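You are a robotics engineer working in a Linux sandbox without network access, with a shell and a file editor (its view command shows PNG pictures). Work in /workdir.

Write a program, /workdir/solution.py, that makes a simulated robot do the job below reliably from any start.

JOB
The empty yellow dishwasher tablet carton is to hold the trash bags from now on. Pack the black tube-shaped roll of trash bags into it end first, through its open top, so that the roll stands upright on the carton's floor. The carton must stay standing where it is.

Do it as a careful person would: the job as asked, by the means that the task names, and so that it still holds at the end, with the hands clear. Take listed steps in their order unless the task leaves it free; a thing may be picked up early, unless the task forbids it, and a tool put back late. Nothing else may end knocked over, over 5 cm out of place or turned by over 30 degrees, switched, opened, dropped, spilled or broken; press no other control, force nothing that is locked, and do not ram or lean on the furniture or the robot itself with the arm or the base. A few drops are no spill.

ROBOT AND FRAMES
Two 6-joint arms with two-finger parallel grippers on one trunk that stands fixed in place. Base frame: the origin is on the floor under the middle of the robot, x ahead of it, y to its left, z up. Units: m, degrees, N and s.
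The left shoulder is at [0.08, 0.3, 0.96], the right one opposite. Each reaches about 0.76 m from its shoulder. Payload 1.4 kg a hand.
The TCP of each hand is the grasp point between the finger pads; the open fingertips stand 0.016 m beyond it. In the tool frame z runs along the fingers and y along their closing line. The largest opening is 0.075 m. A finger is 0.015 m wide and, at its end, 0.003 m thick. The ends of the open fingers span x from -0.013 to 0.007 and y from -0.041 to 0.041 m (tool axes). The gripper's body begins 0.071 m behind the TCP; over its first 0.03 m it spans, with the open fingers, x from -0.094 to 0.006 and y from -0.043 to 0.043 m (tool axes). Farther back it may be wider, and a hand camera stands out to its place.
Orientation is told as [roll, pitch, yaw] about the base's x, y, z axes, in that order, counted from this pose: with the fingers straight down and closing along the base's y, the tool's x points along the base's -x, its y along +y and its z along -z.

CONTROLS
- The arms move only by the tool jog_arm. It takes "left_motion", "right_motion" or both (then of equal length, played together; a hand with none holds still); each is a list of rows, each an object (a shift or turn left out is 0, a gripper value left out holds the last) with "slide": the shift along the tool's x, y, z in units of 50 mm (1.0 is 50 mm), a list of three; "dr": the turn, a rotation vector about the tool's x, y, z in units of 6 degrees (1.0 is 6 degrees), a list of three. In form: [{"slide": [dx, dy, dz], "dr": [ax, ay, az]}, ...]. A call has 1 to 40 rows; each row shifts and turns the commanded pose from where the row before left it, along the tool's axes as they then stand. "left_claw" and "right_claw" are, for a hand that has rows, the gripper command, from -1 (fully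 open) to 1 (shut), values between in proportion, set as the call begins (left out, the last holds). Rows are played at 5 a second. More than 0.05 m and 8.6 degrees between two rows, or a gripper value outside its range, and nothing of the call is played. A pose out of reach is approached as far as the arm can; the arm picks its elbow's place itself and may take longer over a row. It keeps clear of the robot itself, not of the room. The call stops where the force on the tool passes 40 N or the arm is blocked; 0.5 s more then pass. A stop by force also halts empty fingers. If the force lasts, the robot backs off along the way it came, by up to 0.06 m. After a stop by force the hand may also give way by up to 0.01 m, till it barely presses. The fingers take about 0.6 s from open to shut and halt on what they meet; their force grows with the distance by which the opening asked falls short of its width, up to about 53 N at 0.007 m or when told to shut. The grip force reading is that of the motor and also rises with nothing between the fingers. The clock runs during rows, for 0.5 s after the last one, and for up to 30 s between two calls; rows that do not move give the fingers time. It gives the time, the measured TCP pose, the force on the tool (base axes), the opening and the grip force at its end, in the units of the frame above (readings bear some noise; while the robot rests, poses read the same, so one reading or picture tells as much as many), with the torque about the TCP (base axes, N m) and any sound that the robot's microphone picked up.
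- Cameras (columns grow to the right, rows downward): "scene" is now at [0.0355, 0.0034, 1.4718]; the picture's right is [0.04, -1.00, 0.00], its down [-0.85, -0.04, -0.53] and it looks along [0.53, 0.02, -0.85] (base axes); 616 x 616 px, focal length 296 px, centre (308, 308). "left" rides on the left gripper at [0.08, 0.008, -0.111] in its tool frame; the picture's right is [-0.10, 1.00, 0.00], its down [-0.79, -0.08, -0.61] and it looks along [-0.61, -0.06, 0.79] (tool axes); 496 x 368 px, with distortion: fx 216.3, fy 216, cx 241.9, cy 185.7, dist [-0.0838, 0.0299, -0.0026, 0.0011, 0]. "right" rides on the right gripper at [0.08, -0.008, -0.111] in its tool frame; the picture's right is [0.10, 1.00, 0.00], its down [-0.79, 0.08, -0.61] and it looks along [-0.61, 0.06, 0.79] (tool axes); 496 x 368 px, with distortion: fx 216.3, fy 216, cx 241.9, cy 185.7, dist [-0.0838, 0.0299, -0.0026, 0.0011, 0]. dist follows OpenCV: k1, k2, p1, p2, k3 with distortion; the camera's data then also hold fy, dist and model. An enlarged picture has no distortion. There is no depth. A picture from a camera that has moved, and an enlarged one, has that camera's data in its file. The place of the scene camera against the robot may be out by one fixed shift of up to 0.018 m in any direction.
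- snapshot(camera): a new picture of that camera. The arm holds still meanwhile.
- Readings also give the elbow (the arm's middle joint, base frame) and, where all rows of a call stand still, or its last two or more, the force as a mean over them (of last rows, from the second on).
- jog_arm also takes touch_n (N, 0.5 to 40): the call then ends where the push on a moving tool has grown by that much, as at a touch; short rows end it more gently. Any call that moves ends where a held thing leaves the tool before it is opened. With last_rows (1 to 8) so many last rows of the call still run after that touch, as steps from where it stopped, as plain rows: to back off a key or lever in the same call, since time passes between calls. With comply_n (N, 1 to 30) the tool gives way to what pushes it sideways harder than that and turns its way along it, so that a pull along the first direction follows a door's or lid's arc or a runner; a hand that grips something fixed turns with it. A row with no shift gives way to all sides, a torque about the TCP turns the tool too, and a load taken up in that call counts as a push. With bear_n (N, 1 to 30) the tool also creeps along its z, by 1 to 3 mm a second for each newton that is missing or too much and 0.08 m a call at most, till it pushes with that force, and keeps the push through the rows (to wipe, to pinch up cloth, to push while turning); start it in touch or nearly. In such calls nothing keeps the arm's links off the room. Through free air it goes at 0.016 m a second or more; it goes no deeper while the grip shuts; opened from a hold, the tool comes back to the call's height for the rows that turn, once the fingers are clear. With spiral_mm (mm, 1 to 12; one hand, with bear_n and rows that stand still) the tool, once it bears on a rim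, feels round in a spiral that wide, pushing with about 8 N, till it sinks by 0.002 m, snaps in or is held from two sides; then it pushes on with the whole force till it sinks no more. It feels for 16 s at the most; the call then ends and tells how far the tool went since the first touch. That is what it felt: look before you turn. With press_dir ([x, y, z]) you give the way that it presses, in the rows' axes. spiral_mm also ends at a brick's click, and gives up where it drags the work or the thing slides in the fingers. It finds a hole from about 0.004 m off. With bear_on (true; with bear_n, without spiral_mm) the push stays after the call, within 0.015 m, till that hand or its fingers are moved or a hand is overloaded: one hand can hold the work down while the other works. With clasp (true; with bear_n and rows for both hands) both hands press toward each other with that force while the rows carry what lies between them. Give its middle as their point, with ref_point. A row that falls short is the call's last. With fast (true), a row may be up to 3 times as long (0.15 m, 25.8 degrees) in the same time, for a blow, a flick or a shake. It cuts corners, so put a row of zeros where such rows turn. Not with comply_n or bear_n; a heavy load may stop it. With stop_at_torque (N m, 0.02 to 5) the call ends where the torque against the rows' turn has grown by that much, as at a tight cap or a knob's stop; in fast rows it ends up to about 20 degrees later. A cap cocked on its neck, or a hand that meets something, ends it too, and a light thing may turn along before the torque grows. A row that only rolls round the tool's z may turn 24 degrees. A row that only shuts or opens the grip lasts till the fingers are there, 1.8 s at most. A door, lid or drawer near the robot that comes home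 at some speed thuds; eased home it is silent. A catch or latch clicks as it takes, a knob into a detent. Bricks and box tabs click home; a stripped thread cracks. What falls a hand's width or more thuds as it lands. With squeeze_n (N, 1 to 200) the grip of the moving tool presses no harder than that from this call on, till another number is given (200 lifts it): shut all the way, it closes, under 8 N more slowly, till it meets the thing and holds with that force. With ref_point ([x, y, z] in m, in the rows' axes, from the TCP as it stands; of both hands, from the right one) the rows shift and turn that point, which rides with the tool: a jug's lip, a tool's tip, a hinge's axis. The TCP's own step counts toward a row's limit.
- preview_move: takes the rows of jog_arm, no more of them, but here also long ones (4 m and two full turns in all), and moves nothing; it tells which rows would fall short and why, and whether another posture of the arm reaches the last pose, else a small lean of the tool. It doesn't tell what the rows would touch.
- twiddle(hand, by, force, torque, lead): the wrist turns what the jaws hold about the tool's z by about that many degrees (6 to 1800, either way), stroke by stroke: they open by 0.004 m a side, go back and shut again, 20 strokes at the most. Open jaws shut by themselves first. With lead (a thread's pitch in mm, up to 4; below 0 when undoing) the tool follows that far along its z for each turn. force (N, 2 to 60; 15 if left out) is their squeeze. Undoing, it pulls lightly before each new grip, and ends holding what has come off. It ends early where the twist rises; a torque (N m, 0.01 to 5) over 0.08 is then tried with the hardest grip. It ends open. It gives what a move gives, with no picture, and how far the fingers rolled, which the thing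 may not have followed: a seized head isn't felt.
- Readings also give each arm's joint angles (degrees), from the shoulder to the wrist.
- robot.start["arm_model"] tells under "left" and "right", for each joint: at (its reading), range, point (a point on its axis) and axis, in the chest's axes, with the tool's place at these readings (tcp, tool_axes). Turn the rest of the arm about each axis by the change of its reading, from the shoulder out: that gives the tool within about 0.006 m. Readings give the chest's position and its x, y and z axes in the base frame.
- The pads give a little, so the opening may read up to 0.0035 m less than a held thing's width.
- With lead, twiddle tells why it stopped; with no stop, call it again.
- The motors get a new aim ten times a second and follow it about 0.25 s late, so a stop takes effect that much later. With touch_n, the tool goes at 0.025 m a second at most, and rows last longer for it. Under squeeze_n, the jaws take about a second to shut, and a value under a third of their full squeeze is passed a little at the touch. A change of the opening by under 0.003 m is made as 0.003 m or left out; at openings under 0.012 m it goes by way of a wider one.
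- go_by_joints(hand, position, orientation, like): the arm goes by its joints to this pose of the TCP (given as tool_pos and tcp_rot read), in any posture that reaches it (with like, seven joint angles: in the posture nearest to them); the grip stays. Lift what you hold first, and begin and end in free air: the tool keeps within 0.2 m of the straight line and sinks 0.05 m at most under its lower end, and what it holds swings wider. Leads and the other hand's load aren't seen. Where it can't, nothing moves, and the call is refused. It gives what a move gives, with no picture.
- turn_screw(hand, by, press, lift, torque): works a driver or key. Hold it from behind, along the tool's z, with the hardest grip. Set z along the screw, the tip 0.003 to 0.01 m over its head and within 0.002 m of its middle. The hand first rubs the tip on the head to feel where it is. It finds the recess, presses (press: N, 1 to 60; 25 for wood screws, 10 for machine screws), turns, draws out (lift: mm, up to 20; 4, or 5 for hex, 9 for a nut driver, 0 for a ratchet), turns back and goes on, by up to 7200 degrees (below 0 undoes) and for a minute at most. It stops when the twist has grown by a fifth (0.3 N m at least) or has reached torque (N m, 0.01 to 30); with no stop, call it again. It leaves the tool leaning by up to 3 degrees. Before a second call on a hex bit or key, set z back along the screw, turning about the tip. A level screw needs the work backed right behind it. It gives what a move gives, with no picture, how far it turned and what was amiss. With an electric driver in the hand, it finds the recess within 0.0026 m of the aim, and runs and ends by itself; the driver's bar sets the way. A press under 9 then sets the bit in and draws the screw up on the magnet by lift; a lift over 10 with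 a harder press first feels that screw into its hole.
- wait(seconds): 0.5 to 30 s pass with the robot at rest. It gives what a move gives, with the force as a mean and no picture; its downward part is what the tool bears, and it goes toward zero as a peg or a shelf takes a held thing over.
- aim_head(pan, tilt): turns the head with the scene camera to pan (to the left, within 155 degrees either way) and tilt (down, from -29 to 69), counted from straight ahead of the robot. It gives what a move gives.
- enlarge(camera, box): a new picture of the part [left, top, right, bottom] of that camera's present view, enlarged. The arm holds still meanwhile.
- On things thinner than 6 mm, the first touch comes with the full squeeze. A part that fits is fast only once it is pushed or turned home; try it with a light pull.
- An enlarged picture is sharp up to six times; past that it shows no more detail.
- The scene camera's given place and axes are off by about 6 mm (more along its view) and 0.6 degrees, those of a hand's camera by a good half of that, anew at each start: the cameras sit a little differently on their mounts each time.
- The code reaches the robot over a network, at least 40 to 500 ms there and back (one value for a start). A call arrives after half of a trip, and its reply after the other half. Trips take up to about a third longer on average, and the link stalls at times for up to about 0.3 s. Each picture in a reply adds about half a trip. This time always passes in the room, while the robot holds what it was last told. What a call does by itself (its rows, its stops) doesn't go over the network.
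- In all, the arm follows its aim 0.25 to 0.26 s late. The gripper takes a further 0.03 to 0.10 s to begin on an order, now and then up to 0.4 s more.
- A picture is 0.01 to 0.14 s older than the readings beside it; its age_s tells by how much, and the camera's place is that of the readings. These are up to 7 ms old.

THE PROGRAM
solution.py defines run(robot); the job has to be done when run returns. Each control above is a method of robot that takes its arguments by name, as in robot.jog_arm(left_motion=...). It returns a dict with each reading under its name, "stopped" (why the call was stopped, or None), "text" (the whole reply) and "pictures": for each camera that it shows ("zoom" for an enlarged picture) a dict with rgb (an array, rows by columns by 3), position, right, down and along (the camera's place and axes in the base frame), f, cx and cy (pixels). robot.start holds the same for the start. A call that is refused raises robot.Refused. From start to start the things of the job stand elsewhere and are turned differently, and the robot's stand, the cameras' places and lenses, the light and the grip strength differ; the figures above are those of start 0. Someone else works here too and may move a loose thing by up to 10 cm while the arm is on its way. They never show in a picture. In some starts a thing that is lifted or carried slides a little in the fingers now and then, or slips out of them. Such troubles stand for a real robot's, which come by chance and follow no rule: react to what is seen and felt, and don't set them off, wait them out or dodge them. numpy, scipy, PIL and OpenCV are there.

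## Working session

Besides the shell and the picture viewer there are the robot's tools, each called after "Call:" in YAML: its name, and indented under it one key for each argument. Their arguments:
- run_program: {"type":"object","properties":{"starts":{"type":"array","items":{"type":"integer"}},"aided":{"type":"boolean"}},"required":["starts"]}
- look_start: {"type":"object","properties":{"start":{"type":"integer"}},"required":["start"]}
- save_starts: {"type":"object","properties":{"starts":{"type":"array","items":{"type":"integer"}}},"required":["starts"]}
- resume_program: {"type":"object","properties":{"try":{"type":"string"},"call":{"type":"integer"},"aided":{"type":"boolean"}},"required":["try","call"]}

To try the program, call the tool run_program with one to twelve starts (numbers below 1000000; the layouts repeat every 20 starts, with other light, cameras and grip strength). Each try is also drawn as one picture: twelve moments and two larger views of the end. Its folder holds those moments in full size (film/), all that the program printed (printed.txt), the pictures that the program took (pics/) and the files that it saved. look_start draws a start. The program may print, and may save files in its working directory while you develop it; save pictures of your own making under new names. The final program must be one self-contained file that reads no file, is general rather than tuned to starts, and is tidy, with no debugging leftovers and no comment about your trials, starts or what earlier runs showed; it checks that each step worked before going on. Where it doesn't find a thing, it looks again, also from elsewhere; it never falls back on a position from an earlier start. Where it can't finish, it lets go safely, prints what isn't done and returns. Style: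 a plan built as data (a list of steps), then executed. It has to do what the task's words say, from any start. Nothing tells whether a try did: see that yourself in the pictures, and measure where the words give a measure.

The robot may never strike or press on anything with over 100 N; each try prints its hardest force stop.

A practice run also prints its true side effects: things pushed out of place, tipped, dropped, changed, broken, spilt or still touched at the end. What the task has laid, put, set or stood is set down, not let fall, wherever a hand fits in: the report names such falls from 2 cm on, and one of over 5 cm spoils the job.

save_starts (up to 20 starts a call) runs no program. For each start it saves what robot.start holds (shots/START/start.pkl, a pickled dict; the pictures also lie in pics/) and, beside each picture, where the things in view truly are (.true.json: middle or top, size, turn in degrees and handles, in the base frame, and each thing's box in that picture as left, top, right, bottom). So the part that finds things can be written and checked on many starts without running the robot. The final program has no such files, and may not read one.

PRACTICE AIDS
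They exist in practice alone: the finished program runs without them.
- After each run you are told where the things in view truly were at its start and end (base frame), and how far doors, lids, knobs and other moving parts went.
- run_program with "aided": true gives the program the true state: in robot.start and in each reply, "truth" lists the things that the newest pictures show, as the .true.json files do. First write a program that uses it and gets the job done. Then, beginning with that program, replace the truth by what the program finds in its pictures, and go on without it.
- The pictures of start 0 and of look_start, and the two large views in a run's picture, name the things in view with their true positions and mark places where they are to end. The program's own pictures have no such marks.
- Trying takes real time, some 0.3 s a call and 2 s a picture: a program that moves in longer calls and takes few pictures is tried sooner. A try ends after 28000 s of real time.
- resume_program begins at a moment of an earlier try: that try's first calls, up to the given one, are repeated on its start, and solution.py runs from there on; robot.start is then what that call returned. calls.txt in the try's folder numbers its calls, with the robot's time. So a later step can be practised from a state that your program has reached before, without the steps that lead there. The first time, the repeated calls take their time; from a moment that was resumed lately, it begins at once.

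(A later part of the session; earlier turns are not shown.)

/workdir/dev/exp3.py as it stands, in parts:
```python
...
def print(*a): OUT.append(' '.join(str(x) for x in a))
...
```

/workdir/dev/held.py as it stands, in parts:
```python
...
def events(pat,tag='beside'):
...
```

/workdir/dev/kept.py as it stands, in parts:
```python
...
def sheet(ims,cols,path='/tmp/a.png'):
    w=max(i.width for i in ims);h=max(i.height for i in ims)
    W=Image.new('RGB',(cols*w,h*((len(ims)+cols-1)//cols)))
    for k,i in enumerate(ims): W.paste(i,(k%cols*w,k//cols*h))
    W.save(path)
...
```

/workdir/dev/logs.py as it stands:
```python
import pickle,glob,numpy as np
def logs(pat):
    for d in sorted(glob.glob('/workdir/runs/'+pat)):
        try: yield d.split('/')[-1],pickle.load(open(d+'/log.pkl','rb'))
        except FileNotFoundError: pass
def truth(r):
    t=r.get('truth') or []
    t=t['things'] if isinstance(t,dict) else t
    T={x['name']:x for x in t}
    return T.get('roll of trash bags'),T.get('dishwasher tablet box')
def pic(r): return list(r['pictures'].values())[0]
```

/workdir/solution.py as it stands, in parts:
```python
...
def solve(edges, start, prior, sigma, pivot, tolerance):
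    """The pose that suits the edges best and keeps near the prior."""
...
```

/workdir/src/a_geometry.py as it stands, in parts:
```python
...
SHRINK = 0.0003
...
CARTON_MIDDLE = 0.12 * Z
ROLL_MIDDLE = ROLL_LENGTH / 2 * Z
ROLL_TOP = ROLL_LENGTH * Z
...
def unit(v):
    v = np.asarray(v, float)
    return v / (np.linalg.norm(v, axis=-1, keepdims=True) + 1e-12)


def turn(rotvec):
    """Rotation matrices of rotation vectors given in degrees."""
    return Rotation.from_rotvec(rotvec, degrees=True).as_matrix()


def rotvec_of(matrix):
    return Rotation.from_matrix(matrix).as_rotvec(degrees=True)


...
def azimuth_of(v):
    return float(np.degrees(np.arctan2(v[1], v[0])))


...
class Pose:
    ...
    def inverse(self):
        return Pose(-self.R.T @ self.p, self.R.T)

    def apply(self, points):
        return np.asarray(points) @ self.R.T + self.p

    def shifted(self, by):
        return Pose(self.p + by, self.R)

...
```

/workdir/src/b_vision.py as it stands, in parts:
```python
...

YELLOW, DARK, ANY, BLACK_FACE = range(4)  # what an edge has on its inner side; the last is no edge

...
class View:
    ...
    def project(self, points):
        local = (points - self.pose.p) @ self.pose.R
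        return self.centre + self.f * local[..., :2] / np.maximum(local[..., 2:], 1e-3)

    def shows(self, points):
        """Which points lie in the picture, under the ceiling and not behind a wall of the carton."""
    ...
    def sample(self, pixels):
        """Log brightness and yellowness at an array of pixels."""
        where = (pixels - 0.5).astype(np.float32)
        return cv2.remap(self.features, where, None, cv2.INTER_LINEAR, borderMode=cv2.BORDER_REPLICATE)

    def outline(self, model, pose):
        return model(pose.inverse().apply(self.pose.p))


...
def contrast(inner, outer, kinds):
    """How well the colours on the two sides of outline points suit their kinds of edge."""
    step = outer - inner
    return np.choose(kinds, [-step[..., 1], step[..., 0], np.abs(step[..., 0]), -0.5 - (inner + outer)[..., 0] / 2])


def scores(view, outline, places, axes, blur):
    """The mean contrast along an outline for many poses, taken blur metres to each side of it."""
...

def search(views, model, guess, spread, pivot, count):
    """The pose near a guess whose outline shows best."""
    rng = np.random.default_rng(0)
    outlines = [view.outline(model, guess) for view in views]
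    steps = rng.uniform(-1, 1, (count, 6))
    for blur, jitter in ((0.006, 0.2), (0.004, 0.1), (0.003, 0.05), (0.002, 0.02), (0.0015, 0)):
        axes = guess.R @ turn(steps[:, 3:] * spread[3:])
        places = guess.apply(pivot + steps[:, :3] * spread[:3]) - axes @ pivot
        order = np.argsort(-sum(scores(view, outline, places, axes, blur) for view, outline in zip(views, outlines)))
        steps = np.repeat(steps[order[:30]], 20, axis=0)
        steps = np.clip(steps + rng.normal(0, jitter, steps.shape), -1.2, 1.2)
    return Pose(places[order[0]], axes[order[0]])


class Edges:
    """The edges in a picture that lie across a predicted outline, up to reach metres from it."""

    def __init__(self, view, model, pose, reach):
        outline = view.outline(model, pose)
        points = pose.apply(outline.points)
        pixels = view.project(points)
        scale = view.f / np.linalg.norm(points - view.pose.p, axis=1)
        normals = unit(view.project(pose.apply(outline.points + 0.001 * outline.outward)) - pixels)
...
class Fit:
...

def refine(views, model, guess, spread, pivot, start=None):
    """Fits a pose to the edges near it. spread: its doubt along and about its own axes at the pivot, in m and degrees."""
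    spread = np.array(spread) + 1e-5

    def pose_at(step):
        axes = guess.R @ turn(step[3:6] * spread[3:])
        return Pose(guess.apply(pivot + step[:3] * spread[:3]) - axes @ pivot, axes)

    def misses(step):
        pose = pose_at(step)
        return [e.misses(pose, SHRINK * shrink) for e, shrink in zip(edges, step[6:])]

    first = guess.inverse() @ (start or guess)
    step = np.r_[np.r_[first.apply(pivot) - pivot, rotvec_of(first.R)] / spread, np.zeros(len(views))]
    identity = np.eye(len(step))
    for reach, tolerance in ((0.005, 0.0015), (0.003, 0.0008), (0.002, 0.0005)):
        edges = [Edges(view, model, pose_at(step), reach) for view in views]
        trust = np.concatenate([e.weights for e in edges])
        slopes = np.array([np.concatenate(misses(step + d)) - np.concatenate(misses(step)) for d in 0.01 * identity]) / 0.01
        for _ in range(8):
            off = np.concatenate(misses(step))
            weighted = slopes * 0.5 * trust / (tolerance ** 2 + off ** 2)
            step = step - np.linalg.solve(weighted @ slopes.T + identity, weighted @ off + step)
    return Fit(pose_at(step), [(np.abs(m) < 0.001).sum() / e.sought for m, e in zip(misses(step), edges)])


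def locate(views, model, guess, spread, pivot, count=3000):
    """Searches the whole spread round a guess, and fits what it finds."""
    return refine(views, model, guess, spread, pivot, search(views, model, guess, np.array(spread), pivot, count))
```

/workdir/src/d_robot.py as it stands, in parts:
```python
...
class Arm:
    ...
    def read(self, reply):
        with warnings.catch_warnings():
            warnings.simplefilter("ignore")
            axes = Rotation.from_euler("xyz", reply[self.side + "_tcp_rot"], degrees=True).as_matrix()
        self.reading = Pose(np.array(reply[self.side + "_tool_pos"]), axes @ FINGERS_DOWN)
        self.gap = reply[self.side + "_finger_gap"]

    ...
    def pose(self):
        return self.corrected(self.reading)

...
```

```bash
cd /workdir && cat dev/t_held3.py dev/held.py dev/t_find.py dev/vis.py dev/kept.py dev/summ.py; ls runs | tail -30; nproc
```

```text
from held import *
import vis,sys
for a in sys.argv[1:]: exec(a,vis.__dict__)
rng=np.random.default_rng(1);E=[];T=[];ims=[]
for e in events('00[67]*'):
    z=e['mid'][2]-.91-.095
    if z<.09: continue
    b,a=e['views'];C=e['C'];b.carton=a.carton=None
    for v,sp in((b,[.05,.05,.05,7,7,9]),(a,[.03,.03,0,0,0,10])):
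        f=refine([v],carton_outline,C,sp,CARTON_MIDDLE);v.pose=C@f.pose.inverse()@v.pose;v.carton=C
    top=e['mid'][2]+.095;b.ceiling=top-.03;a.ceiling=top-.06
    big=z>.17
    R=turn(rng.normal(0,2 if big else .5,3)*[1,1,0]);G=Pose(e['mid']+rng.uniform(-1,1,3)*(.015 if big else .002)-R@ROLL_MIDDLE,R)
    t=time.time()
    f=locate([b,a],roll_outline,G,[.025,.025,.025,7,7,0],ROLL_MIDDLE,5000) if big else refine([b,a],roll_outline,G,[.003,.003,.003,1,1,0],ROLL_MIDDLE)
    T.append(time.time()-t);d=C.R.T@(f.pose.apply(ROLL_MIDDLE)-e['mid'])*1000;E.append(np.r_[d,f.pose.tilt-e['tilt'],f.supports])
    if np.abs(E[-1][:4]).max()>2.2 or f.support<.5:
        print(f"{e['n'][4:]:9s}{e['call']:3d} z={z*1000:.0f}",d,f"tilt {f.pose.tilt:.1f}/{e['tilt']}",np.array(f.supports)*100)
E=np.array(E);np.set_printoptions(precision=2);print(len(E),'mean',E.mean(0),'sd',E.std(0),'time',np.mean(T))
from vis import *
import kept,os,glob,time
def events(pat,tag='beside'):
    for d in sorted(glob.glob('/workdir/runs/'+pat)):
        n=os.path.basename(d);LOG,K=kept.load(n)
        for i,k in enumerate(K):
            if k['tag']==tag and K[i+1]['tag']=='above':
                a,b=None,None
                for e in LOG[:k['call']+1]:
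                    x,y=truth(e[2]);a=x or a;b=y or b
                C=Pose(*k['carton']);yaw=b['yaw']+180*round((azimuth_of(C.R[:,0])-b['yaw'])/180)
                mid=C.apply(Pose(np.array([*b['centre'][:2],.91]),turn(yaw*Z)).inverse().apply(a['centre']))
                ps=[kept.picture(LOG,j['call']) for j in (k,K[i+1])]
                yield dict(n=n,call=k['call']+1,C=C,mid=mid,tilt=a['tilt'],ps=ps,views=[View(p,Pose(*j['cam']),C) for p,j in zip(ps,(k,K[i+1]))],old=Pose(*k['pose']))
from vis import *
import kin,time,os
data=[]
for n,L in logs('00[45]*'):
    D=dict(L);data.append((n,pic(D['first_scene']),*truth(D['first_scene'])))
for i in sorted(map(int,os.listdir('../shots'))):
    s,t=kin.load(i);data.append((str(i),s['pictures']['scene'],t['roll of trash bags'],t['dishwasher tablet box']))
for n,p,a,b in data:
    t=time.time();v=View(p);G=carton_guesses(v);t1=time.time()-t
    line=f'{n:13s}'
    for g in G:
        sc=scores(v,carton_outline(g.inverse().apply(v.pose.p)),g.p[None],g.R[None],.006)[0]
        line+=f" {(g.p-b['centre'])[:2]*1000} {(azimuth_of(g.R[:,0])-b['yaw']+90)%180-90:.0f} {sc:.2f}"
    C,sc=search(v,carton_outline,G[0],np.array([.02,.02,.02,1,1,10]),CARTON_MIDDLE);C,e=refine(v,carton_outline,C,G[0],np.array([.03,.03,.015,.7,.7,10]),CARTON_MIDDLE)
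    v.carton=C
    t=time.time();R=roll_guesses(v,C.p[2],True);line+=f' |{t1:.1f} {time.time()-t:.1f}|'
    for g in R:
        sc=scores(v,roll_outline(g.inverse().apply(v.pose.p)),g.p[None],g.R[None],.006)[0]
        line+=f" {((g.p-a['centre'])[:2]*1000).round().astype(int)} {sc:.2f}"
    print(line)
import glob
for _f in sorted(glob.glob('/workdir/src/*.py')): exec(compile(open(_f).read(),_f,'exec'))
from logs import *
from PIL import Image
np.set_printoptions(precision=1,suppress=True,linewidth=170)
def draw(picture,view,model,pose,edges=None,size=None):
    im=picture['rgb'].copy()
    o=model(pose.inverse().apply(view.pose.p))
    for p in view.project(pose.apply(o.points)):
        if np.abs(p).max()<5000: cv2.circle(im,(int(p[0]*4-2),int(p[1]*4-2)),6,(255,0,255),-1,shift=2)
    if edges is not None:
        for p,m in zip(edges.pixels,edges.misses(pose)): cv2.circle(im,(int(p[0]*4-2),int(p[1]*4-2)),6,(0,255,0) if abs(m)<.001 else (0,160,255),-1,shift=2)
    im=Image.fromarray(im)
    return im.resize((size,int(size*im.height/im.width)),Image.LANCZOS) if size else im
def sheet(ims,cols,path='/tmp/a.png'):
    w=max(i.width for i in ims);h=max(i.height for i in ims)
    W=Image.new('RGB',(cols*w,h*((len(ims)+cols-1)//cols)))
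    for k,i in enumerate(ims): W.paste(i,(k%cols*w,k//cols*h))
    W.save(path)
def true_carton(b): return Pose(np.array([*b['centre'][:2],.91]),turn(b['yaw']*Z))
from functools import partial
def tool_of(r,h='left'): return Pose(np.array(r[h+'_tool_pos']),Rotation.from_euler('xyz',r[h+'_tcp_rot'],degrees=True).as_matrix()@FINGERS_DOWN)
def undist(p):
    K=np.array([[p['f'],0,p['cx']-.5],[0,p['fy'],p['cy']-.5],[0,0,1]]);K2=np.array([[400,0,319.5],[0,400,359.5],[0,0,1]])
    m=cv2.initUndistortRectifyMap(K,np.array(p['dist']),None,K2,(640,480),cv2.CV_32FC1)
    return {**p,'rgb':cv2.remap(p['rgb'],*m,cv2.INTER_CUBIC),'f':400,'cx':320,'cy':360}
import sys,pickle,cv2,numpy as np
from PIL import Image,ImageDraw
def load(run): return pickle.load(open(f'/workdir/runs/{run}/dev.pkl','rb'))
def picture(LOG,i):
    p=list(LOG[i][2]['pictures'].values())[0];return {**p,'rgb':cv2.imdecode(p['rgb'],1)}
def tile(LOG,k,size,name=''):
    im=picture(LOG,k['call'])['rgb'].copy()
    for p in k['pixels']: cv2.circle(im,(int(p[0]*4-2),int(p[1]*4-2)),6,(255,0,255),-1,shift=2)
    im=Image.fromarray(im);im.thumbnail((size,size),Image.LANCZOS);ImageDraw.Draw(im).text((3,3),f"{name} {k['call']+1} {k['tag']}",fill=(0,255,0));return im
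def sheet(ims,cols,path='/tmp/a.png'):
    w=max(i.width for i in ims);h=max(i.height for i in ims)
    W=Image.new('RGB',(cols*w,h*((len(ims)+cols-1)//cols)))
    for k,i in enumerate(ims): W.paste(i,(k%cols*w,k//cols*h))
    W.save(path)
if __name__=='__main__':
    size,cols=int(sys.argv[1]),int(sys.argv[2]);ims=[]
    for a in sys.argv[3:]:
        run,sel=a.split(':');sel=sel.split(',');LOG,KEPT=load(run)
        hit=[k for k in KEPT if k['tag'] in sel or str(k['call']+1) in sel]
        hit+=[dict(call=int(s)-1,pixels=[],tag='') for s in sel if s.isdigit() and not any(k['call']+1==int(s) for k in KEPT)]
        ims+=[tile(LOG,k,size,run) for k in hit]
    sheet(ims,cols)
import sys,glob,re,numpy as np
def nums(s): return [float(x) for x in re.findall(r'-?\d+\.?\d*',s)]
for d in sorted(glob.glob('/workdir/runs/'+sys.argv[1])):
    try: L=open(d+'/out.txt').read().split('\n')
    except FileNotFoundError: continue
    grips=[(nums(l)[1],nums(l)[2]) for l in L if '  grip [' in l]
    ch=[f"{t:.0f}s:{-x:.0f}" for k,(t,x) in enumerate(grips) if k==0 or abs(x-grips[k-1][1])>1.5]
    err=[nums(L[k+1].split('error')[1])[:3] for k,l in enumerate(L) if ' held [' in l and 'error' in L[k+1]]
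    held=[l for l in L if ' held [' in l]
    print(d.split('/')[-1],'grip',*ch,'until',grips[-1][0] if grips else None,'| ahead',sum(' ahead ' in l for l in L),'held',len(held),'sup',min([nums(l)[-2] for l in held] or [0]),min([nums(l)[-1] for l in held] or [0]),
      '| err',*( [np.round(np.mean(err,0),1),np.abs(err).max(0)] if err else []),'|',[l.strip()[9:] for l in L if 'SETBACK' in l])
002_start2
003_start2
004_start0
004_start1
004_start3
004_start5
005_start109
005_start130
005_start151
005_start174
005_start24
005_start46
005_start67
005_start88
006_start2
006_start46
007_start200
007_start201
007_start203
007_start205
007_start208
007_start211
007_start212
007_start214
007_start216
007_start217
007_start218
007_start219
2
```

```bash
cd /workdir/dev && cat > t_held4.py <<'E'
from held import *
import vis,sys
for a in sys.argv[1:]: exec(a,vis.__dict__)
rng=np.random.default_rng(1);E=[];T=[];ims=[]
for e in events('00[67]*'):
    z=e['mid'][2]-.91-.095
    if z<.09: continue
    b,a=e['views'];C=e['C'];b.carton=a.carton=None
    for v,sp in((b,[.05,.05,.05,7,7,9]),(a,[.03,.03,0,0,0,10])):
        f=refine([v],carton_outline,C,sp,CARTON_MIDDLE);v.pose=C@f.pose.inverse()@v.pose;v.carton=C
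    top=e['mid'][2]+.095;b.ceiling=top-.03;a.ceiling=top-.06
    big=z>.17
    R=turn(rng.normal(0,1.5 if big else .5,3)*[1,1,0]);G=Pose(e['mid']+.095*Z+rng.uniform(-1,1,3)*(.008 if big else .002)-R@ROLL_TOP,R)
    t=time.time()
    f=locate([b,a],roll_outline,G,[.013,.013,.013,5,5,0],ROLL_TOP,5000) if big else refine([b,a],roll_outline,G,[.003,.003,.003,1,1,0],ROLL_MIDDLE)
    T.append(time.time()-t);d=C.R.T@(f.pose.apply(ROLL_MIDDLE)-e['mid'])*1000;E.append(np.r_[d,f.pose.tilt-e['tilt'],f.supports])
    if np.abs(E[-1][:4]).max()>2.2 or f.support<.45:
        print(f"{e['n'][4:]:9s}{e['call']:3d} z={z*1000:.0f}",d,f"tilt {f.pose.tilt:.1f}/{e['tilt']}",np.array(f.supports)*100)
E=np.array(E);np.set_printoptions(precision=2);print(len(E),'mean',E.mean(0),'sd',E.std(0),'time',np.mean(T))
E
time python t_held4.py
```

```text
start200  58 z=155 [ 0.3 -0.3 -0.9] tilt 3.6/6 [88.2 44.6]
start201  39 z=199 [ 0.8 -0.1 -2.3] tilt 0.8/1 [61.5 55.3]
start203  48 z=202 [ 1.   2.4 -0.6] tilt 0.9/2 [59.5 79.2]
start211  62 z=110 [-0.2  0.3 -0.4] tilt 0.8/0 [74.1 42.9]
start214  49 z=189 [ 1.  -0.1 -2.2] tilt 0.7/1 [65.8 55.3]
start214  54 z=153 [-1.8  2.4 -0.9] tilt 0.7/1 [69.9 35.6]
start214  59 z=113 [-2.2  2.5 -1.1] tilt 1.3/1 [73.  34.2]
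start216  47 z=198 [ 0.4  0.6 -2.1] tilt 2.5/2 [39.3 63.7]
start216  53 z=193 [ 0.3  1.1 -1.4] tilt 0.3/1 [40.2 57.3]
start216  66 z=189 [ 0.4  0.9 -1.6] tilt 1.0/0 [43.6 61.2]
start217  57 z=155 [ 0.5  2.7 -0.4] tilt 0.6/2 [72.2 65.3]
start218  42 z=200 [ 0.8  1.3 -1.3] tilt 0.7/1 [40.2 92.2]
start218  49 z=196 [ 0.7  2.1 -1. ] tilt 3.5/4 [32.5 83.3]
start218  54 z=189 [ 0.9  2.5 -1.9] tilt 2.1/2 [43.6 68. ]
start219  41 z=199 [-14.9  -6.5  -5.1] tilt 0.6/0 [65.3 28.2]
start219  48 z=196 [ 0.7  0.6 -3.6] tilt 1.7/1 [61.5 40.8]
start219  52 z=192 [-24.3  -8.3  -6.1] tilt 3.1/2 [58.  29.8]
start219  59 z=184 [-24.9  -7.7  -6.4] tilt 3.0/3 [55.5 37.5]
start219  65 z=189 [ 0.8  0.3 -3.2] tilt 2.1/2 [61.5 44.7]
start219  71 z=191 [ 0.2  0.2 -3.6] tilt 1.9/2 [60.7 41.7]
start219  78 z=185 [ 0.6 -0.1 -2.8] tilt 2.4/2 [63.2 41.7]
71 mean [-0.65  0.01 -1.05 -0.23  0.65  0.63] sd [4.5  1.86 1.41 0.7  0.13 0.15] time 0.41550219562691704
real	0m34.987s
user	0m32.494s
sys	0m3.637s
```

```bash
cd /workdir/dev && cat > t_219.py <<'E'
from held import *
ims=[]
for e in events('007_start219'):
    if e['call'] not in (52,): continue
    b,a=e['views'];C=e['C'];b.carton=a.carton=None
    for v,sp in((b,[.05,.05,.05,7,7,9]),(a,[.03,.03,0,0,0,10])):
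        f=refine([v],carton_outline,C,sp,CARTON_MIDDLE);v.pose=C@f.pose.inverse()@v.pose;v.carton=C
    top=e['mid'][2]+.095;b.ceiling=top-.03;a.ceiling=top-.06
    G=Pose(e['mid']-ROLL_MIDDLE,np.eye(3))
    f=locate([b,a],roll_outline,G,[.013,.013,.013,5,5,0],ROLL_TOP,5000)
    g=refine([b,a],roll_outline,G,[.003,.003,.003,2,2,0],ROLL_MIDDLE)
    for q in (f,g):
        print(q.supports,[[scores(v,v.outline(roll_outline,q.pose),q.pose.p[None],q.pose.R[None],bl)[0].round(2) for v in (b,a)] for bl in (.006,.003,.0015)])
        for v,p in zip((b,a),e['ps']):
            im=p['rgb'].copy();o=v.outline(roll_outline,q.pose);P=q.pose.apply(o.points)
            for px,k in zip(v.project(P)[v.shows(P)],o.kinds[v.shows(P)]): cv2.circle(im,(int(px[0]*4-2),int(px[1]*4-2)),7,[(0,0,0),(255,0,255),(0,255,0),(0,160,255)][k],-1,shift=2)
            im=Image.fromarray(im);im.thumbnail((640,640));ims.append(im)
sheet(ims,2)
E
python t_219.py
```

```text
[np.float64(0.6068376068376068), np.float64(0.4077669902912621)] [[np.float32(0.45), np.float32(0.27)], [np.float32(0.44), np.float32(0.22)], [np.float32(0.43), np.float32(0.15)]]
[np.float64(0.5897435897435898), np.float64(0.39805825242718446)] [[np.float32(0.45), np.float32(0.26)], [np.float32(0.44), np.float32(0.23)], [np.float32(0.43), np.float32(0.15)]]
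```

View /tmp/a.png

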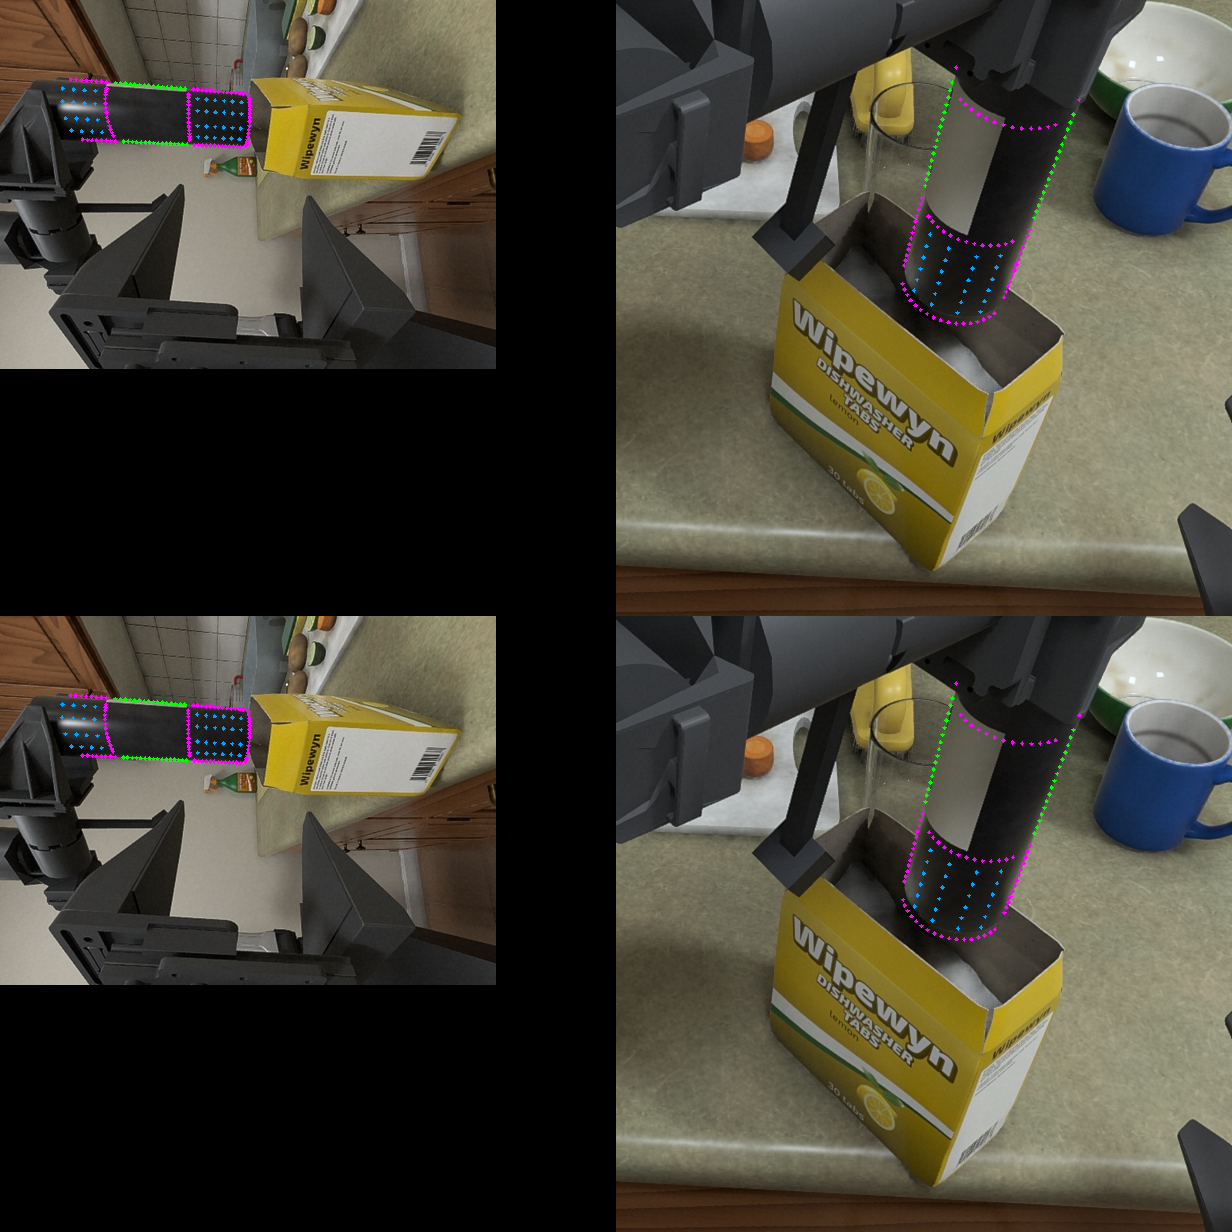

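```bash
cd /workdir/dev && cat > t_219.py <<'E'
from held import *
ims=[]
np.set_printoptions(precision=2,linewidth=200)
for e in list(events('007_start219'))+list(events('007_start216'))[:1]+list(events('007_start214'))[:1]:
    if e['mid'][2]<.91+.095+.17: continue
    b,a=e['views'];C=e['C'];b.carton=a.carton=None
    for v,sp in((b,[.05,.05,.05,7,7,9]),(a,[.03,.03,0,0,0,10])):
        f=refine([v],carton_outline,C,sp,CARTON_MIDDLE);v.pose=C@f.pose.inverse()@v.pose;v.carton=C
    top=e['mid'][2]+.095;b.ceiling=top-.03;a.ceiling=top-.06
    G=Pose(e['mid']-ROLL_MIDDLE,np.eye(3))
    g=refine([b,a],roll_outline,G,[.003,.003,.003,2,2,0],ROLL_MIDDLE).pose
    los=unit(g.apply(ROLL_MIDDLE)-b.pose.p)
    ds=np.arange(-32,33,4)/1000
    P=g.p+ds[:,None]*los;R=np.repeat(g.R[None],len(ds),0)
    print(e['n'],e['call'])
    for bl in (.006,.003,.0015):
        print(' ',bl,*[(scores(v,v.outline(roll_outline,g),P,R,bl)*100).round().astype(int) for v in (b,a)])
E
python t_219.py
```

```text
007_start219 41
  0.006 [27 27 32 36 43 45 46 45 45 44 44 42 41 38 36 36 36] [ 5 14 14 15  8 14 20 26 28 30 32 33 34 30 24 23 20]
  0.003 [22 27 31 34 37 40 46 46 46 44 41 35 34 35 35 35 35] [ 4 11 13  5  6 11 14 15 24 24 22 24 26 24 17 16 17]
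  0.0015 [11 12 17 24 29 34 37 41 42 41 36 33 31 28 26 28 28] [ 3  3 12  4  5  9 10 13 20 17 15 17 19 19 14 12 11]
007_start219 48
  0.006 [27 30 37 43 43 43 43 44 43 43 42 36 35 35 34 34 34] [11 13 16 14 13 14 19 26 29 30 26 21 20 16 11 11  9]
  0.003 [19 26 29 32 39 43 44 43 39 33 34 35 36 36 36 36 35] [ 3 12 14  9 11 13 15 19 29 28 21 15 13 12  9  8 11]
  0.0015 [11 13 13 15 20 31 38 39 36 36 35 34 31 30 32 32 31] [ 1 10  5  6  8 10 13 16 26 22 16 11 11  8  6  8 10]
007_start219 52
  0.006 [33 31 32 34 38 43 44 44 45 45 46 46 44 40 38 37 37] [13 15 16 13 14 15 16 23 26 28 29 26 24 21 21 22 19]
  0.003 [23 26 29 34 36 37 41 45 44 43 43 39 37 37 38 38 38] [ 3 11 12  8  9 10 11 13 23 23 20 21 19 14 15 17 17]
  0.0015 [14 15 17 21 27 31 33 39 43 43 38 35 31 31 33 33 32] [ 2  9  3  6  7  7  6  9 15 15 15 17 14 11 11 14 13]
007_start219 59
  0.006 [33 35 38 42 42 44 44 44 44 44 45 45 43 39 38 38 37] [17 18 17 16 14 16 17 23 26 28 29 27 26 24 26 26 21]
  0.003 [25 30 34 36 38 38 43 44 43 43 41 38 37 37 37 38 38] [ 8 15 16 10 12 12 13 16 22 23 20 21 20 19 20 22 17]
  0.0015 [15 17 20 24 27 30 34 40 43 42 37 35 31 31 34 34 33] [ 4 13  6  7  9  9  9 10 16 16 15 16 13 15 13 16 15]
007_start219 65
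  0.006 [38 36 34 35 39 42 42 42 42 42 43 42 41 36 34 34 33] [11 14 19 21 14 15 14 22 25 27 28 26 25 22 18 16 14]
  0.003 [25 29 32 34 35 35 38 42 41 41 40 35 35 35 35 35 35] [ 3 13 15  8  9 11 11 11 22 22 15 18 17 13 11 10 14]
  0.0015 [12 13 15 20 24 28 31 37 42 41 36 32 30 29 31 30 29] [ 1  5  7  7  7  8  8  8 15 14 12 12 14 13 10  8 11]
007_start219 71
  0.006 [33 31 33 35 40 43 44 44 44 44 44 45 43 39 38 37 37] [12 14 17 14 13 14 16 23 27 29 29 25 24 22 23 20 19]
  0.003 [25 27 30 34 35 37 43 45 44 43 41 38 37 37 37 37 37] [ 3 10 14  7 10 10 11 16 24 25 21 21 18 16 15 17 16]
  0.0015 [14 14 17 23 27 30 33 41 44 42 37 35 31 30 32 33 32] [ 0  8  4  6  7  8  6 10 17 18 16 17 13 11 10 16 15]
007_start219 78
  0.006 [35 38 42 40 42 43 45 45 45 44 45 45 43 39 38 38 37] [14 14 16 12 12 13 15 22 26 28 29 26 24 23 23 22 21]
  0.003 [23 29 34 37 37 37 40 41 42 43 42 39 38 38 38 38 37] [ 4 11 13  8 11 10 11 15 25 25 21 21 19 17 17 19 17]
  0.0015 [14 14 15 19 24 29 33 39 43 43 38 35 33 32 33 33 32] [ 1 11  4  6  8  8  9 12 17 18 16 15 13 12 12 16 15]
007_start216 47
  0.006 [31 32 34 41 43 43 44 44 44 45 45 45 41 39 40 40 40] [11 18 21 21 21 21 29 38 39 38 37 32 27 20 13 11  8]
  0.003 [17 23 27 31 36 42 43 44 45 45 41 39 40 40 39 37 35] [ 8 11 16 14 16 17 21 28 35 31 28 23 17 11 10  6  8]
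  0.0015 [12 12 17 22 26 30 36 38 39 35 35 35 33 33 32 31 29] [ 4 10 13 14 12 15 17 21 31 23 19 17 11  9  8  4  4]
007_start214 37
  0.006 [33 36 40 48 54 55 55 55 56 56 54 54 53 48 46 46 45] [ 0  4  4  8 12 20 28 34 34 31 27 20 15 11  6  7  6]
  0.003 [14 22 29 35 40 47 51 53 54 54 50 47 46 45 43 40 38] [ 1  2  7  4  7 16 18 25 33 28 19 13 10  9  5  8  5]
  0.0015 [ 5  9 16 22 27 32 40 45 47 45 40 38 35 33 31 29 27] [ 1  0  5  2  6 12 14 19 31 24 11 10  8  6  6  5  1]
```

```bash
cd /workdir && grep -h " held \[" runs/00[67]*/out.txt | awk '{print}' | head -0; for d in runs/00[67]*; do grep -m1 " held \[" $d/out.txt | cut -c1-150; done
python - <<'E'
import re
s=open('/workdir/src/b_vision.py').read()
old=s[s.index('def search('):s.index('class Edges')]
new='''def search(views, model, guess, spread, pivot, count):
    """The pose whose outline shows best, with a leaning to the guess."""
    rng = np.random.default_rng(0)
    outlines = [view.outline(model, guess) for view in views]
    steps = rng.uniform(-1, 1, (count, 6))
    for blur, kept, jitter in STAGES:
        axes = guess.R @ turn(steps[:, 3:] * spread[3:])
        places = guess.apply(pivot + steps[:, :3] * spread[:3]) - axes @ pivot
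        merit = sum(scores(view, outline, places, axes, blur) for view, outline in zip(views, outlines))
        order = np.argsort(LEAN * (steps ** 2 @ (spread > 0)) - merit)
        steps = np.repeat(steps[order[:kept]], 12, axis=0)
        steps = np.clip(steps + rng.normal(0, jitter, steps.shape), -1.2, 1.2)
    return Pose(places[order[0]], axes[order[0]])


'''
s=s.replace(old,new).replace('YELLOW, DARK, ANY','LEAN = 0.02\nSTAGES = ((0.006, 150, 0.2), (0.004, 80, 0.12), (0.003, 50, 0.06), (0.002, 30, 0.025), (0.0015, 1, 0))\nYELLOW, DARK, ANY',1)
open('/workdir/src/b_vision.py','w').write(s)
E
cd dev; cat > t_held5.py <<'E'
from held import *
import vis,sys,pickle
for a in sys.argv[1:]: exec(a,vis.__dict__)
rng=np.random.default_rng(1);E=[];T=[];ims=[]
for e in events('00[67]*'):
    z=e['mid'][2]-.91-.095
    if z<.17: continue
    b,a=e['views'];C=e['C'];b.carton=a.carton=None
    for v,sp in((b,[.05,.05,.05,7,7,9]),(a,[.03,.03,0,0,0,10])):
        f=refine([v],carton_outline,C,sp,CARTON_MIDDLE);v.pose=C@f.pose.inverse()@v.pose;v.carton=C
    top=e['mid'][2]+.095;b.ceiling=top-.03;a.ceiling=top-.06
    for k in range(5 if '219' in e['n'] else 1):
        R=turn(rng.normal(0,1.5,3)*[1,1,0]);G=Pose(e['mid']+.095*Z+rng.uniform(-1,1,3)*.01-R@ROLL_TOP,R)
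        t=time.time()
        f=locate([b,a],roll_outline,G,[.013,.013,.013,5,5,0],ROLL_TOP,5000)
        T.append(time.time()-t);d=C.R.T@(f.pose.apply(ROLL_MIDDLE)-e['mid'])*1000;E.append(np.r_[d,f.pose.tilt-e['tilt'],f.supports])
        if np.abs(E[-1][:2]).max()>3:
            print(f"{e['n'][4:]:9s}{e['call']:3d} z={z*1000:.0f}",d,f"tilt {f.pose.tilt:.1f}/{e['tilt']}",np.array(f.supports)*100,C.R.T@(G.apply(ROLL_MIDDLE)-e['mid'])*1000)
E=np.array(E);np.set_printoptions(precision=2);print(len(E),'mean',E.mean(0),'sd',E.std(0),'time',np.mean(T))
E
(python t_held5.py > /tmp/o1 &  python t_held5.py LEAN=0.04 > /tmp/o2; wait); cat /tmp/o1; echo; cat /tmp/o2
```

```text
 36  53.6 held [-24.3  -4.2 199.8] [ 1.3 -0.2] surprise [-21.5  12.2  -8. ] first [-2.4 -4.1 -2.4] 0.69 0.68 [0.48 0.80]
 39  48.7 held [ -3.9 -10.9 188.9] [0.7 1.6] surprise [-0.9 -1.2 -1. ] first [-1.1 -3.4 -1.2] 0.77 0.77 [0.67 0.77]
 43  52.7 held [-24.2   4.6 193.1] [ 2.5 -8. ] surprise [-2.5  9.3 -8.4] first [-4.1 -6.1 -1.9] 0.63 0.66 [0.56 0.36]
 34  56.4 held [-18.1  -5.9 197.3] [-1.6 -0.4] surprise [-4.8 -0.3 -6.1] first [-1.  -1.7 -0.4] 0.68 0.70 [0.68 0.42]
 41  56.2 held [ 17.9  -1.6 197.2] [0.4 1.9] surprise [-4.9 -2.3 -4.2] first [-3.  -4.2 -1.3] 0.69 0.75 [0.55 0.70]
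 39  62.2 held [ 12.6  -1.7 201.1] [-0.6 -0.2] surprise [-1.8 -0.9 -3.3] first [-2.6 -1.3 -0.1] 0.70 0.74 [0.56 0.78]
 44  57.7 held [-15.4  -3.1 196.5] [ 0.4 -0.5] surprise [-4.   0.  -5.4] first [-1.4 -2.2 -0.6] 0.61 0.61 [0.56 0.53]
 38  62.1 held [  7.9  -4.9 198.1] [0.4 1.8] surprise [-1.4  3.2 -4.8] first [1.3 4.5 0.7] 0.63 0.74 [0.62 0.56]
 37  51.2 held [-16.9  -1.1 197.9] [ 0.6 -1.2] surprise [-3.6  2.2 -5.7] first [-3.  -3.4 -0.4] 0.57 0.64 [0.52 0.51]
 47  71.2 held [  9.   -6.5 197.3] [2.1 1.8] surprise [-4.2  5.3 -4.4] first [-3.6 -5.4 -3. ] 0.44 0.55 [0.44 0.74]
 42  57.5 held [-19.3  -2.6 194.8] [0.1 0.3] surprise [-4.  -3.2 -6.9] first [-0.9 -2.8 -0.3] 0.67 0.68 [0.54 0.45]
 42  57.7 held [-22.6   5.4 198. ] [ 3.8 -1.1] surprise [11.7  9.3 -4.7] first [ 0.6  0.4 -0.2] 0.51 0.66 [0.68 0.34]
 41  62.0 held [-11.2 -12.  194.3] [ 0.2 -0.7] surprise [-0.2 16.7 -8.2] first [1.8 3.5 0.1] 0.63 0.63 [0.68 0.26]
start219  52 z=192 [-12.1  -4.8  -5.8] tilt 2.6/2 [58.  21.2] [ -5.2 -10.1  -0.7]
start219  52 z=192 [-11.4  -4.7  -6.4] tilt 4.5/2 [55.5 24. ] [-3.   1.1 -5. ]
start219  59 z=184 [-24.9  -7.7  -6.4] tilt 2.7/3 [56.3 36.2] [-6.9  2.7 -7.4]
start219  59 z=184 [-24.9  -7.7  -6.4] tilt 3.1/3 [55.5 36.5] [-0.7 -8.3 -8.9]
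start219  71 z=191 [-10.6  -3.8  -6.1] tilt 3.8/2 [57.1 26.9] [ 9.5 -5.8 -1. ]
75 mean [-0.68 -0.09 -2.24  0.08  0.61  0.55] sd [4.66 1.74 1.63 0.66 0.08 0.16] time 0.9000080235799154

start219  52 z=192 [-13.   -5.   -5.5] tilt 1.4/2 [59.7 19.2] [ -5.2 -10.1  -0.7]
start219  52 z=192 [-12.9  -5.   -5.5] tilt 1.4/2 [58.8 20.2] [-3.   1.1 -5. ]
start219  59 z=184 [-18.5  -6.3  -6.1] tilt 4.5/3 [61.3 27.9] [-6.9  2.7 -7.4]
start219  59 z=184 [-18.4  -6.3  -6.2] tilt 4.6/3 [61.3 26. ] [-0.7 -8.3 -8.9]
start219  71 z=191 [-11.9  -4.2  -5.6] tilt 1.9/2 [59.7 17.3] [ 1.1 -9.1 -0.6]
75 mean [-0.55 -0.07 -2.21  0.03  0.61  0.55] sd [3.95 1.61 1.57 0.62 0.08 0.17] time 0.9080658594767252
```

```bash
cd /workdir/dev && cat > t_219.py <<'E'
from held import *
np.set_printoptions(precision=1,linewidth=200)
last=None
for e in events('00[67]*'):
    if e['mid'][2]<.91+.095+.17: continue
    if e['n']==last and '219' not in last: continue
    last=e['n']
    b,a=e['views'];C=e['C'];b.carton=a.carton=None;S=[]
    for v,sp in((b,[.05,.05,.05,7,7,9]),(a,[.03,.03,0,0,0,10])):
        f=refine([v],carton_outline,C,sp,CARTON_MIDDLE);v.pose=C@f.pose.inverse()@v.pose;v.carton=C;S.append(f.support)
    top=e['mid'][2]+.095;b.ceiling=top-.03;a.ceiling=top-.06
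    G=Pose(e['mid']-ROLL_MIDDLE,np.eye(3));out=[]
    for v in (b,a):
        los=G.p+ROLL_MIDDLE-v.pose.p
        g=Pose(G.p,turn(azimuth_of(los)*Z))
        f=locate([v],roll_outline,g,[0,.006,.008,4,4,0],ROLL_MIDDLE)
        out+=[g.R.T@(f.pose.apply(ROLL_MIDDLE)-e['mid'])*1000,np.degrees(g.R.T@f.pose.axis)[:2],round(f.support,2),'|']
    print(e['n'][4:],e['call'],np.round(np.array(S)*100),*out,e['tilt'])
E
python t_219.py
```

```text
start2 36 [85. 92.] [-0.   0.6  0.8] [-2.7 -1.4] 0.63 | [-0.  -0.4 -1.2] [ 0.9 -0.9] 0.83 | 2
start46 39 [85. 88.] [-0.  -0.7 -0.6] [-0.5 -1.8] 0.72 | [-0.  -1.2  0.4] [ 0.9 -1.2] 0.78 | 2
start200 43 [79. 94.] [-0.   0.1 -0.6] [-2.9  0.4] 0.79 | [ 0.  -0.7  1.8] [-2.2 -3.7] 0.82 | 4
start201 34 [73. 94.] [-0.  -0.6 -2.6] [2.9 1.1] 0.68 | [ 0.  -0.4  1.7] [-1.4  0.4] 0.92 | 1
start203 41 [70. 84.] [-0.  -0.4 -0.3] [-1.7 -0.5] 0.71 | [ 0.  -2.  -0.1] [-0.6 -0.9] 0.82 | 1
start208 39 [84. 94.] [ 0.  -0.1 -1. ] [ 0.8 -1. ] 0.69 | [-0.   0.6  0.3] [ 0.8 -0.1] 0.76 | 1
start211 44 [78. 92.] [-0.  -0.7 -2.3] [ 0.8 -0.2] 0.62 | [-0.  -0.3 -1.4] [-1.1 -0.7] 0.7 | 1
start212 38 [64. 87.] [-0.   0.4 -1.3] [-4.1 -0.8] 0.74 | [0.  0.3 0.1] [ 0.3 -1.3] 0.6 | 1
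start214 37 [76. 90.] [-0.   0.  -1.9] [-0.7 -0.4] 0.54 | [-0.  -0.3 -7.5] [-4.5 -0.7] 0.59 | 1
start216 47 [78. 87.] [ 0.   0.9 -3.9] [1.2 0. ] 0.54 | [ 0.  -0.9  0. ] [-1.7 -2.1] 0.76 | 2
start217 42 [79. 91.] [-0.  -0.2 -0.7] [ 1.7 -0.1] 0.66 | [0.  1.1 2.6] [2.1 0.2] 0.5 | 1
start218 42 [83. 80.] [ 0.  -0.6 -1.9] [-4.1 -0.4] 0.64 | [ 0.  -0.9  0.4] [ 0.1 -0.8] 0.91 | 1
start219 41 [89. 83.] [ 0.   0.4 -3.1] [-3.8  0.1] 0.61 | [ 0.  -1.4  0.7] [-0.8 -0.3] 0.68 | 0
start219 48 [90. 80.] [ 0.  -0.3 -3.4] [-4.2 -1.5] 0.68 | [ 0.  -1.1  0.5] [ 0.5 -0.7] 0.71 | 1
start219 52 [86. 78.] [ 0.   0.3 -3.6] [-6.8 -0.9] 0.63 | [ 0.  -0.7  0.3] [-0.4 -1.4] 0.68 | 2
start219 59 [84. 80.] [ 0.  -0.4 -3.2] [-7.1 -1.3] 0.65 | [ 0.  -0.4  1.5] [-0.4 -2.3] 0.62 | 3
start219 65 [84. 79.] [ 0.  -0.1 -2.4] [-2.9 -0.4] 0.67 | [ 0.  -0.7  0.8] [-0.1  2.2] 0.65 | 2
start219 71 [86. 78.] [ 0.  -0.1 -3.3] [-6.3 -1.3] 0.63 | [ 0.  -0.5  0.2] [-0.2 -1.4] 0.67 | 2
start219 78 [84. 79.] [ 0.   0.2 -3. ] [-6.8 -1. ] 0.68 | [ 0.  -0.7  0.7] [-0.6 -1.9] 0.65 | 2
```

```bash
cd /workdir && python - <<'E'
s=open('/workdir/src/b_vision.py').read()
old=s[s.index('def search('):s.index('class Edges')]
new='''def search(views, model, guess, spread, pivot, count):
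    """The pose whose outline shows best, with a leaning to the guess. Views may disagree a little on its height."""
    rng = np.random.default_rng(0)
    outlines = [view.outline(model, guess) for view in views]
    steps = rng.uniform(-1, 1, (count, 6))
    rises = [0] if len(views) == 1 else [-DISCORD, 0, DISCORD]
    for blur, kept, jitter in STAGES:
        axes = guess.R @ turn(steps[:, 3:] * spread[3:])
        places = guess.apply(pivot + steps[:, :3] * spread[:3]) - axes @ pivot
        merit = scores(views[0], outlines[0], places, axes, blur)
        for view, outline in zip(views[1:], outlines[1:]):
            merit += np.max([scores(view, outline, places + rise * Z, axes, blur) for rise in rises], axis=0)
        order = np.argsort(LEAN * (steps ** 2 @ (spread > 0)) - merit)
        steps = np.repeat(steps[order[:kept]], 12, axis=0)
        steps = np.clip(steps + rng.normal(0, jitter, steps.shape), -1.2, 1.2)
    return Pose(places[order[0]], axes[order[0]])


'''
s=s.replace(old,new).replace('LEAN = 0.02','DISCORD = 0.003\nLEAN = 0.02',1)
old=s[s.index('def refine('):s.index('def locate')]
new='''def refine(views, model, guess, spread, pivot, start=None):
    """Fits a pose to the edges near it. spread: its doubt along and about its own axes at the pivot, in m and degrees."""
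    spread = np.array(spread) + 1e-5

    def pose_at(step):
        axes = guess.R @ turn(step[3:6] * spread[3:])
        return Pose(guess.apply(pivot + step[:3] * spread[:3]) - axes @ pivot, axes)

    def poses_in_views(step):
        pose, rises = pose_at(step), step[7::2]
        return [pose.shifted(DISCORD * (rise - rises.mean()) * Z) for rise in rises]

    def misses(step):
        return [e.misses(pose, SHRINK * shrink) for e, pose, shrink in zip(edges, poses_in_views(step), step[6::2])]

    first = guess.inverse() @ (start or guess)
    step = np.r_[np.r_[first.apply(pivot) - pivot, rotvec_of(first.R)] / spread, np.zeros(2 * len(views))]
    identity = np.eye(len(step))
    for reach, tolerance in ((0.005, 0.0015), (0.003, 0.0008), (0.002, 0.0005)):
        edges = [Edges(view, model, pose, reach) for view, pose in zip(views, poses_in_views(step))]
        trust = np.concatenate([e.weights for e in edges])
        slopes = np.array([np.concatenate(misses(step + d)) - np.concatenate(misses(step)) for d in 0.01 * identity]) / 0.01
        for _ in range(8):
            off = np.concatenate(misses(step))
            weighted = slopes * 0.5 * trust / (tolerance ** 2 + off ** 2)
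            step = step - np.linalg.solve(weighted @ slopes.T + identity, weighted @ off + step)
    return Fit(pose_at(step), [(np.abs(m) < 0.001).sum() / e.sought for m, e in zip(misses(step), edges)])


'''
s=s.replace(old,new)
open('/workdir/src/b_vision.py','w').write(s)
E
cd dev; (python t_held5.py > /tmp/o1 &  python t_held4.py > /tmp/o2; wait); cat /tmp/o1; echo; cat /tmp/o2
```

```text
start219  52 z=192 [-12.6  -5.   -4.7] tilt 2.3/2 [58.8 16.5] [ -5.2 -10.1  -0.7]
start219  59 z=184 [-24.9  -7.8  -5.9] tilt 2.8/3 [54.6 40.4] [-6.9  2.7 -7.4]
start219  59 z=184 [-18.3  -6.2  -6.2] tilt 4.7/3 [61.3 25. ] [-0.7 -8.3 -8.9]
start219  71 z=191 [-16.7  -5.9  -4.3] tilt 5.1/2 [60.5 26.5] [ 1.1 -9.1 -0.6]
start219  71 z=191 [-16.6  -5.9  -4.3] tilt 5.2/2 [60.5 30.8] [-9.1  4.6 -4.4]
75 mean [-0.64 -0.25 -1.21  0.07  0.62  0.67] sd [4.74 1.74 1.23 0.75 0.07 0.15] time 1.4102249972025553

start203  48 z=202 [ 1.   2.4 -0.4] tilt 0.9/2 [59.5 80.2]
start211  62 z=110 [-0.3  0.3 -0.7] tilt 0.8/0 [74.1 41.4]
start214  54 z=153 [-1.8  2.4 -2.8] tilt 0.9/1 [71.7 36.7]
start214  59 z=113 [-2.2  2.6 -0. ] tilt 1.3/1 [74.2 36.1]
start216  60 z=188 [ 0.5  0.6 -1.5] tilt 2.0/3 [41.9 79.4]
start217  57 z=155 [0.3 2.9 0.1] tilt 0.8/2 [73.6 56.4]
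start218  59 z=162 [ 0.7  0.4 -0.9] tilt 1.7/2 [42.3 69. ]
start219  41 z=199 [-14.6  -6.5  -3.4] tilt 0.6/0 [65.5 29.1]
start219  59 z=184 [-24.9  -7.8  -5.9] tilt 2.9/3 [53.8 40.4]
71 mean [-0.22  0.02 -0.67 -0.26  0.67  0.7 ] sd [3.51 1.54 1.02 0.61 0.11 0.15] time 0.9982710388344778
```

```bash
cd /workdir/dev && cat > t_219.py <<'E'
from held import *
np.set_printoptions(precision=1,linewidth=200)
for e in events('007_start219'):
    if e['call']!=59: continue
    b,a=e['views'];C=e['C'];b.carton=a.carton=None;S=[]
    for v,sp in((b,[.05,.05,.05,7,7,9]),(a,[.03,.03,0,0,0,10])):
        f=refine([v],carton_outline,C,sp,CARTON_MIDDLE);v.pose=C@f.pose.inverse()@v.pose;v.carton=C;S.append(f.support)
    top=e['mid'][2]+.095;b.ceiling=top-.03;a.ceiling=top-.06
    G=Pose(e['mid']-ROLL_MIDDLE,np.eye(3));ims=[]
    T=locate([a],roll_outline,G,[.003,.003,.003,3,3,0],ROLL_MIDDLE)
    F=locate([a],roll_outline,G.shifted(C.R@[-.0249,-.0078,-.006]),[.003,.003,.003,3,3,0],ROLL_MIDDLE)
    for q in (T,F):
        o=a.outline(roll_outline,q.pose);print(q.support)
        cuts=np.cumsum([13,13,6,6,6,6,16,16,14,14,7,7,7,7,17,17,13,13]);print(cuts[-1],len(o.kinds))
        for bl in (.006,.003,.0015):
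            i,u=(a.sample(a.project(q.pose.apply(o.points+s*o.outward))[None]) for s in(-bl,bl))
            c=(np.tanh(2*contrast(i,u,o.kinds))*a.shows(q.pose.apply(o.points)))[0]
            print(bl,np.array([x.sum() for x in np.split(c,cuts[:-1])]),c.sum())
        im=e['ps'][1]['rgb'].copy();P=q.pose.apply(o.points);v=a
        im=(255*(im/255.)**.6).astype(np.uint8)
        for px,k in zip(v.project(P)[v.shows(P)],o.kinds[v.shows(P)]): cv2.circle(im,(int(px[0]*4-2),int(px[1]*4-2)),4,[(0,0,0),(255,0,255),(0,255,0),(0,160,255)][k],-1,shift=2)
        ims.append(Image.fromarray(im[:400,220:580]).resize((720,800),Image.LANCZOS))
sheet(ims,2)
E
python t_219.py
```

```text
0.6862745098039216
198 198
0.006 [11.8 -3.3  3.   4.9  4.9  2.8 14.1  5.1 -0.6  0.   0.   0.   0.   0.  -1.   0.   3.6  7.8] 53.073837
0.003 [ 9.8 -4.   2.8  5.   5.   4.  13.   3.9  0.5  0.   0.   0.   0.   0.  -4.2  0.   4.8  7.1] 47.69396
0.0015 [ 6.8 -4.7  2.9  5.1  5.   4.1 11.4  3.   0.7  0.   0.   0.   0.   0.  -6.2  0.   5.5  6.9] 40.391747
0.4368932038834951
198 198
0.006 [-5.8  9.4  4.4  4.3  3.   4.8 12.2  7.2  0.  -1.   0.   0.   0.   0.   7.4  0.   7.9  5.1] 59.06739
0.003 [-5.6  4.   4.5  4.6  2.3  5.  12.2  5.6  1.1  0.4  0.   0.   0.   0.   5.5  0.   5.   2.7] 47.265415
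0.0015 [-5.2  3.5  4.5  4.5  2.2  5.  12.5  5.7  0.9 -0.7  0.   0.   0.   0.   4.6  0.   3.2  0.6] 41.350418
```

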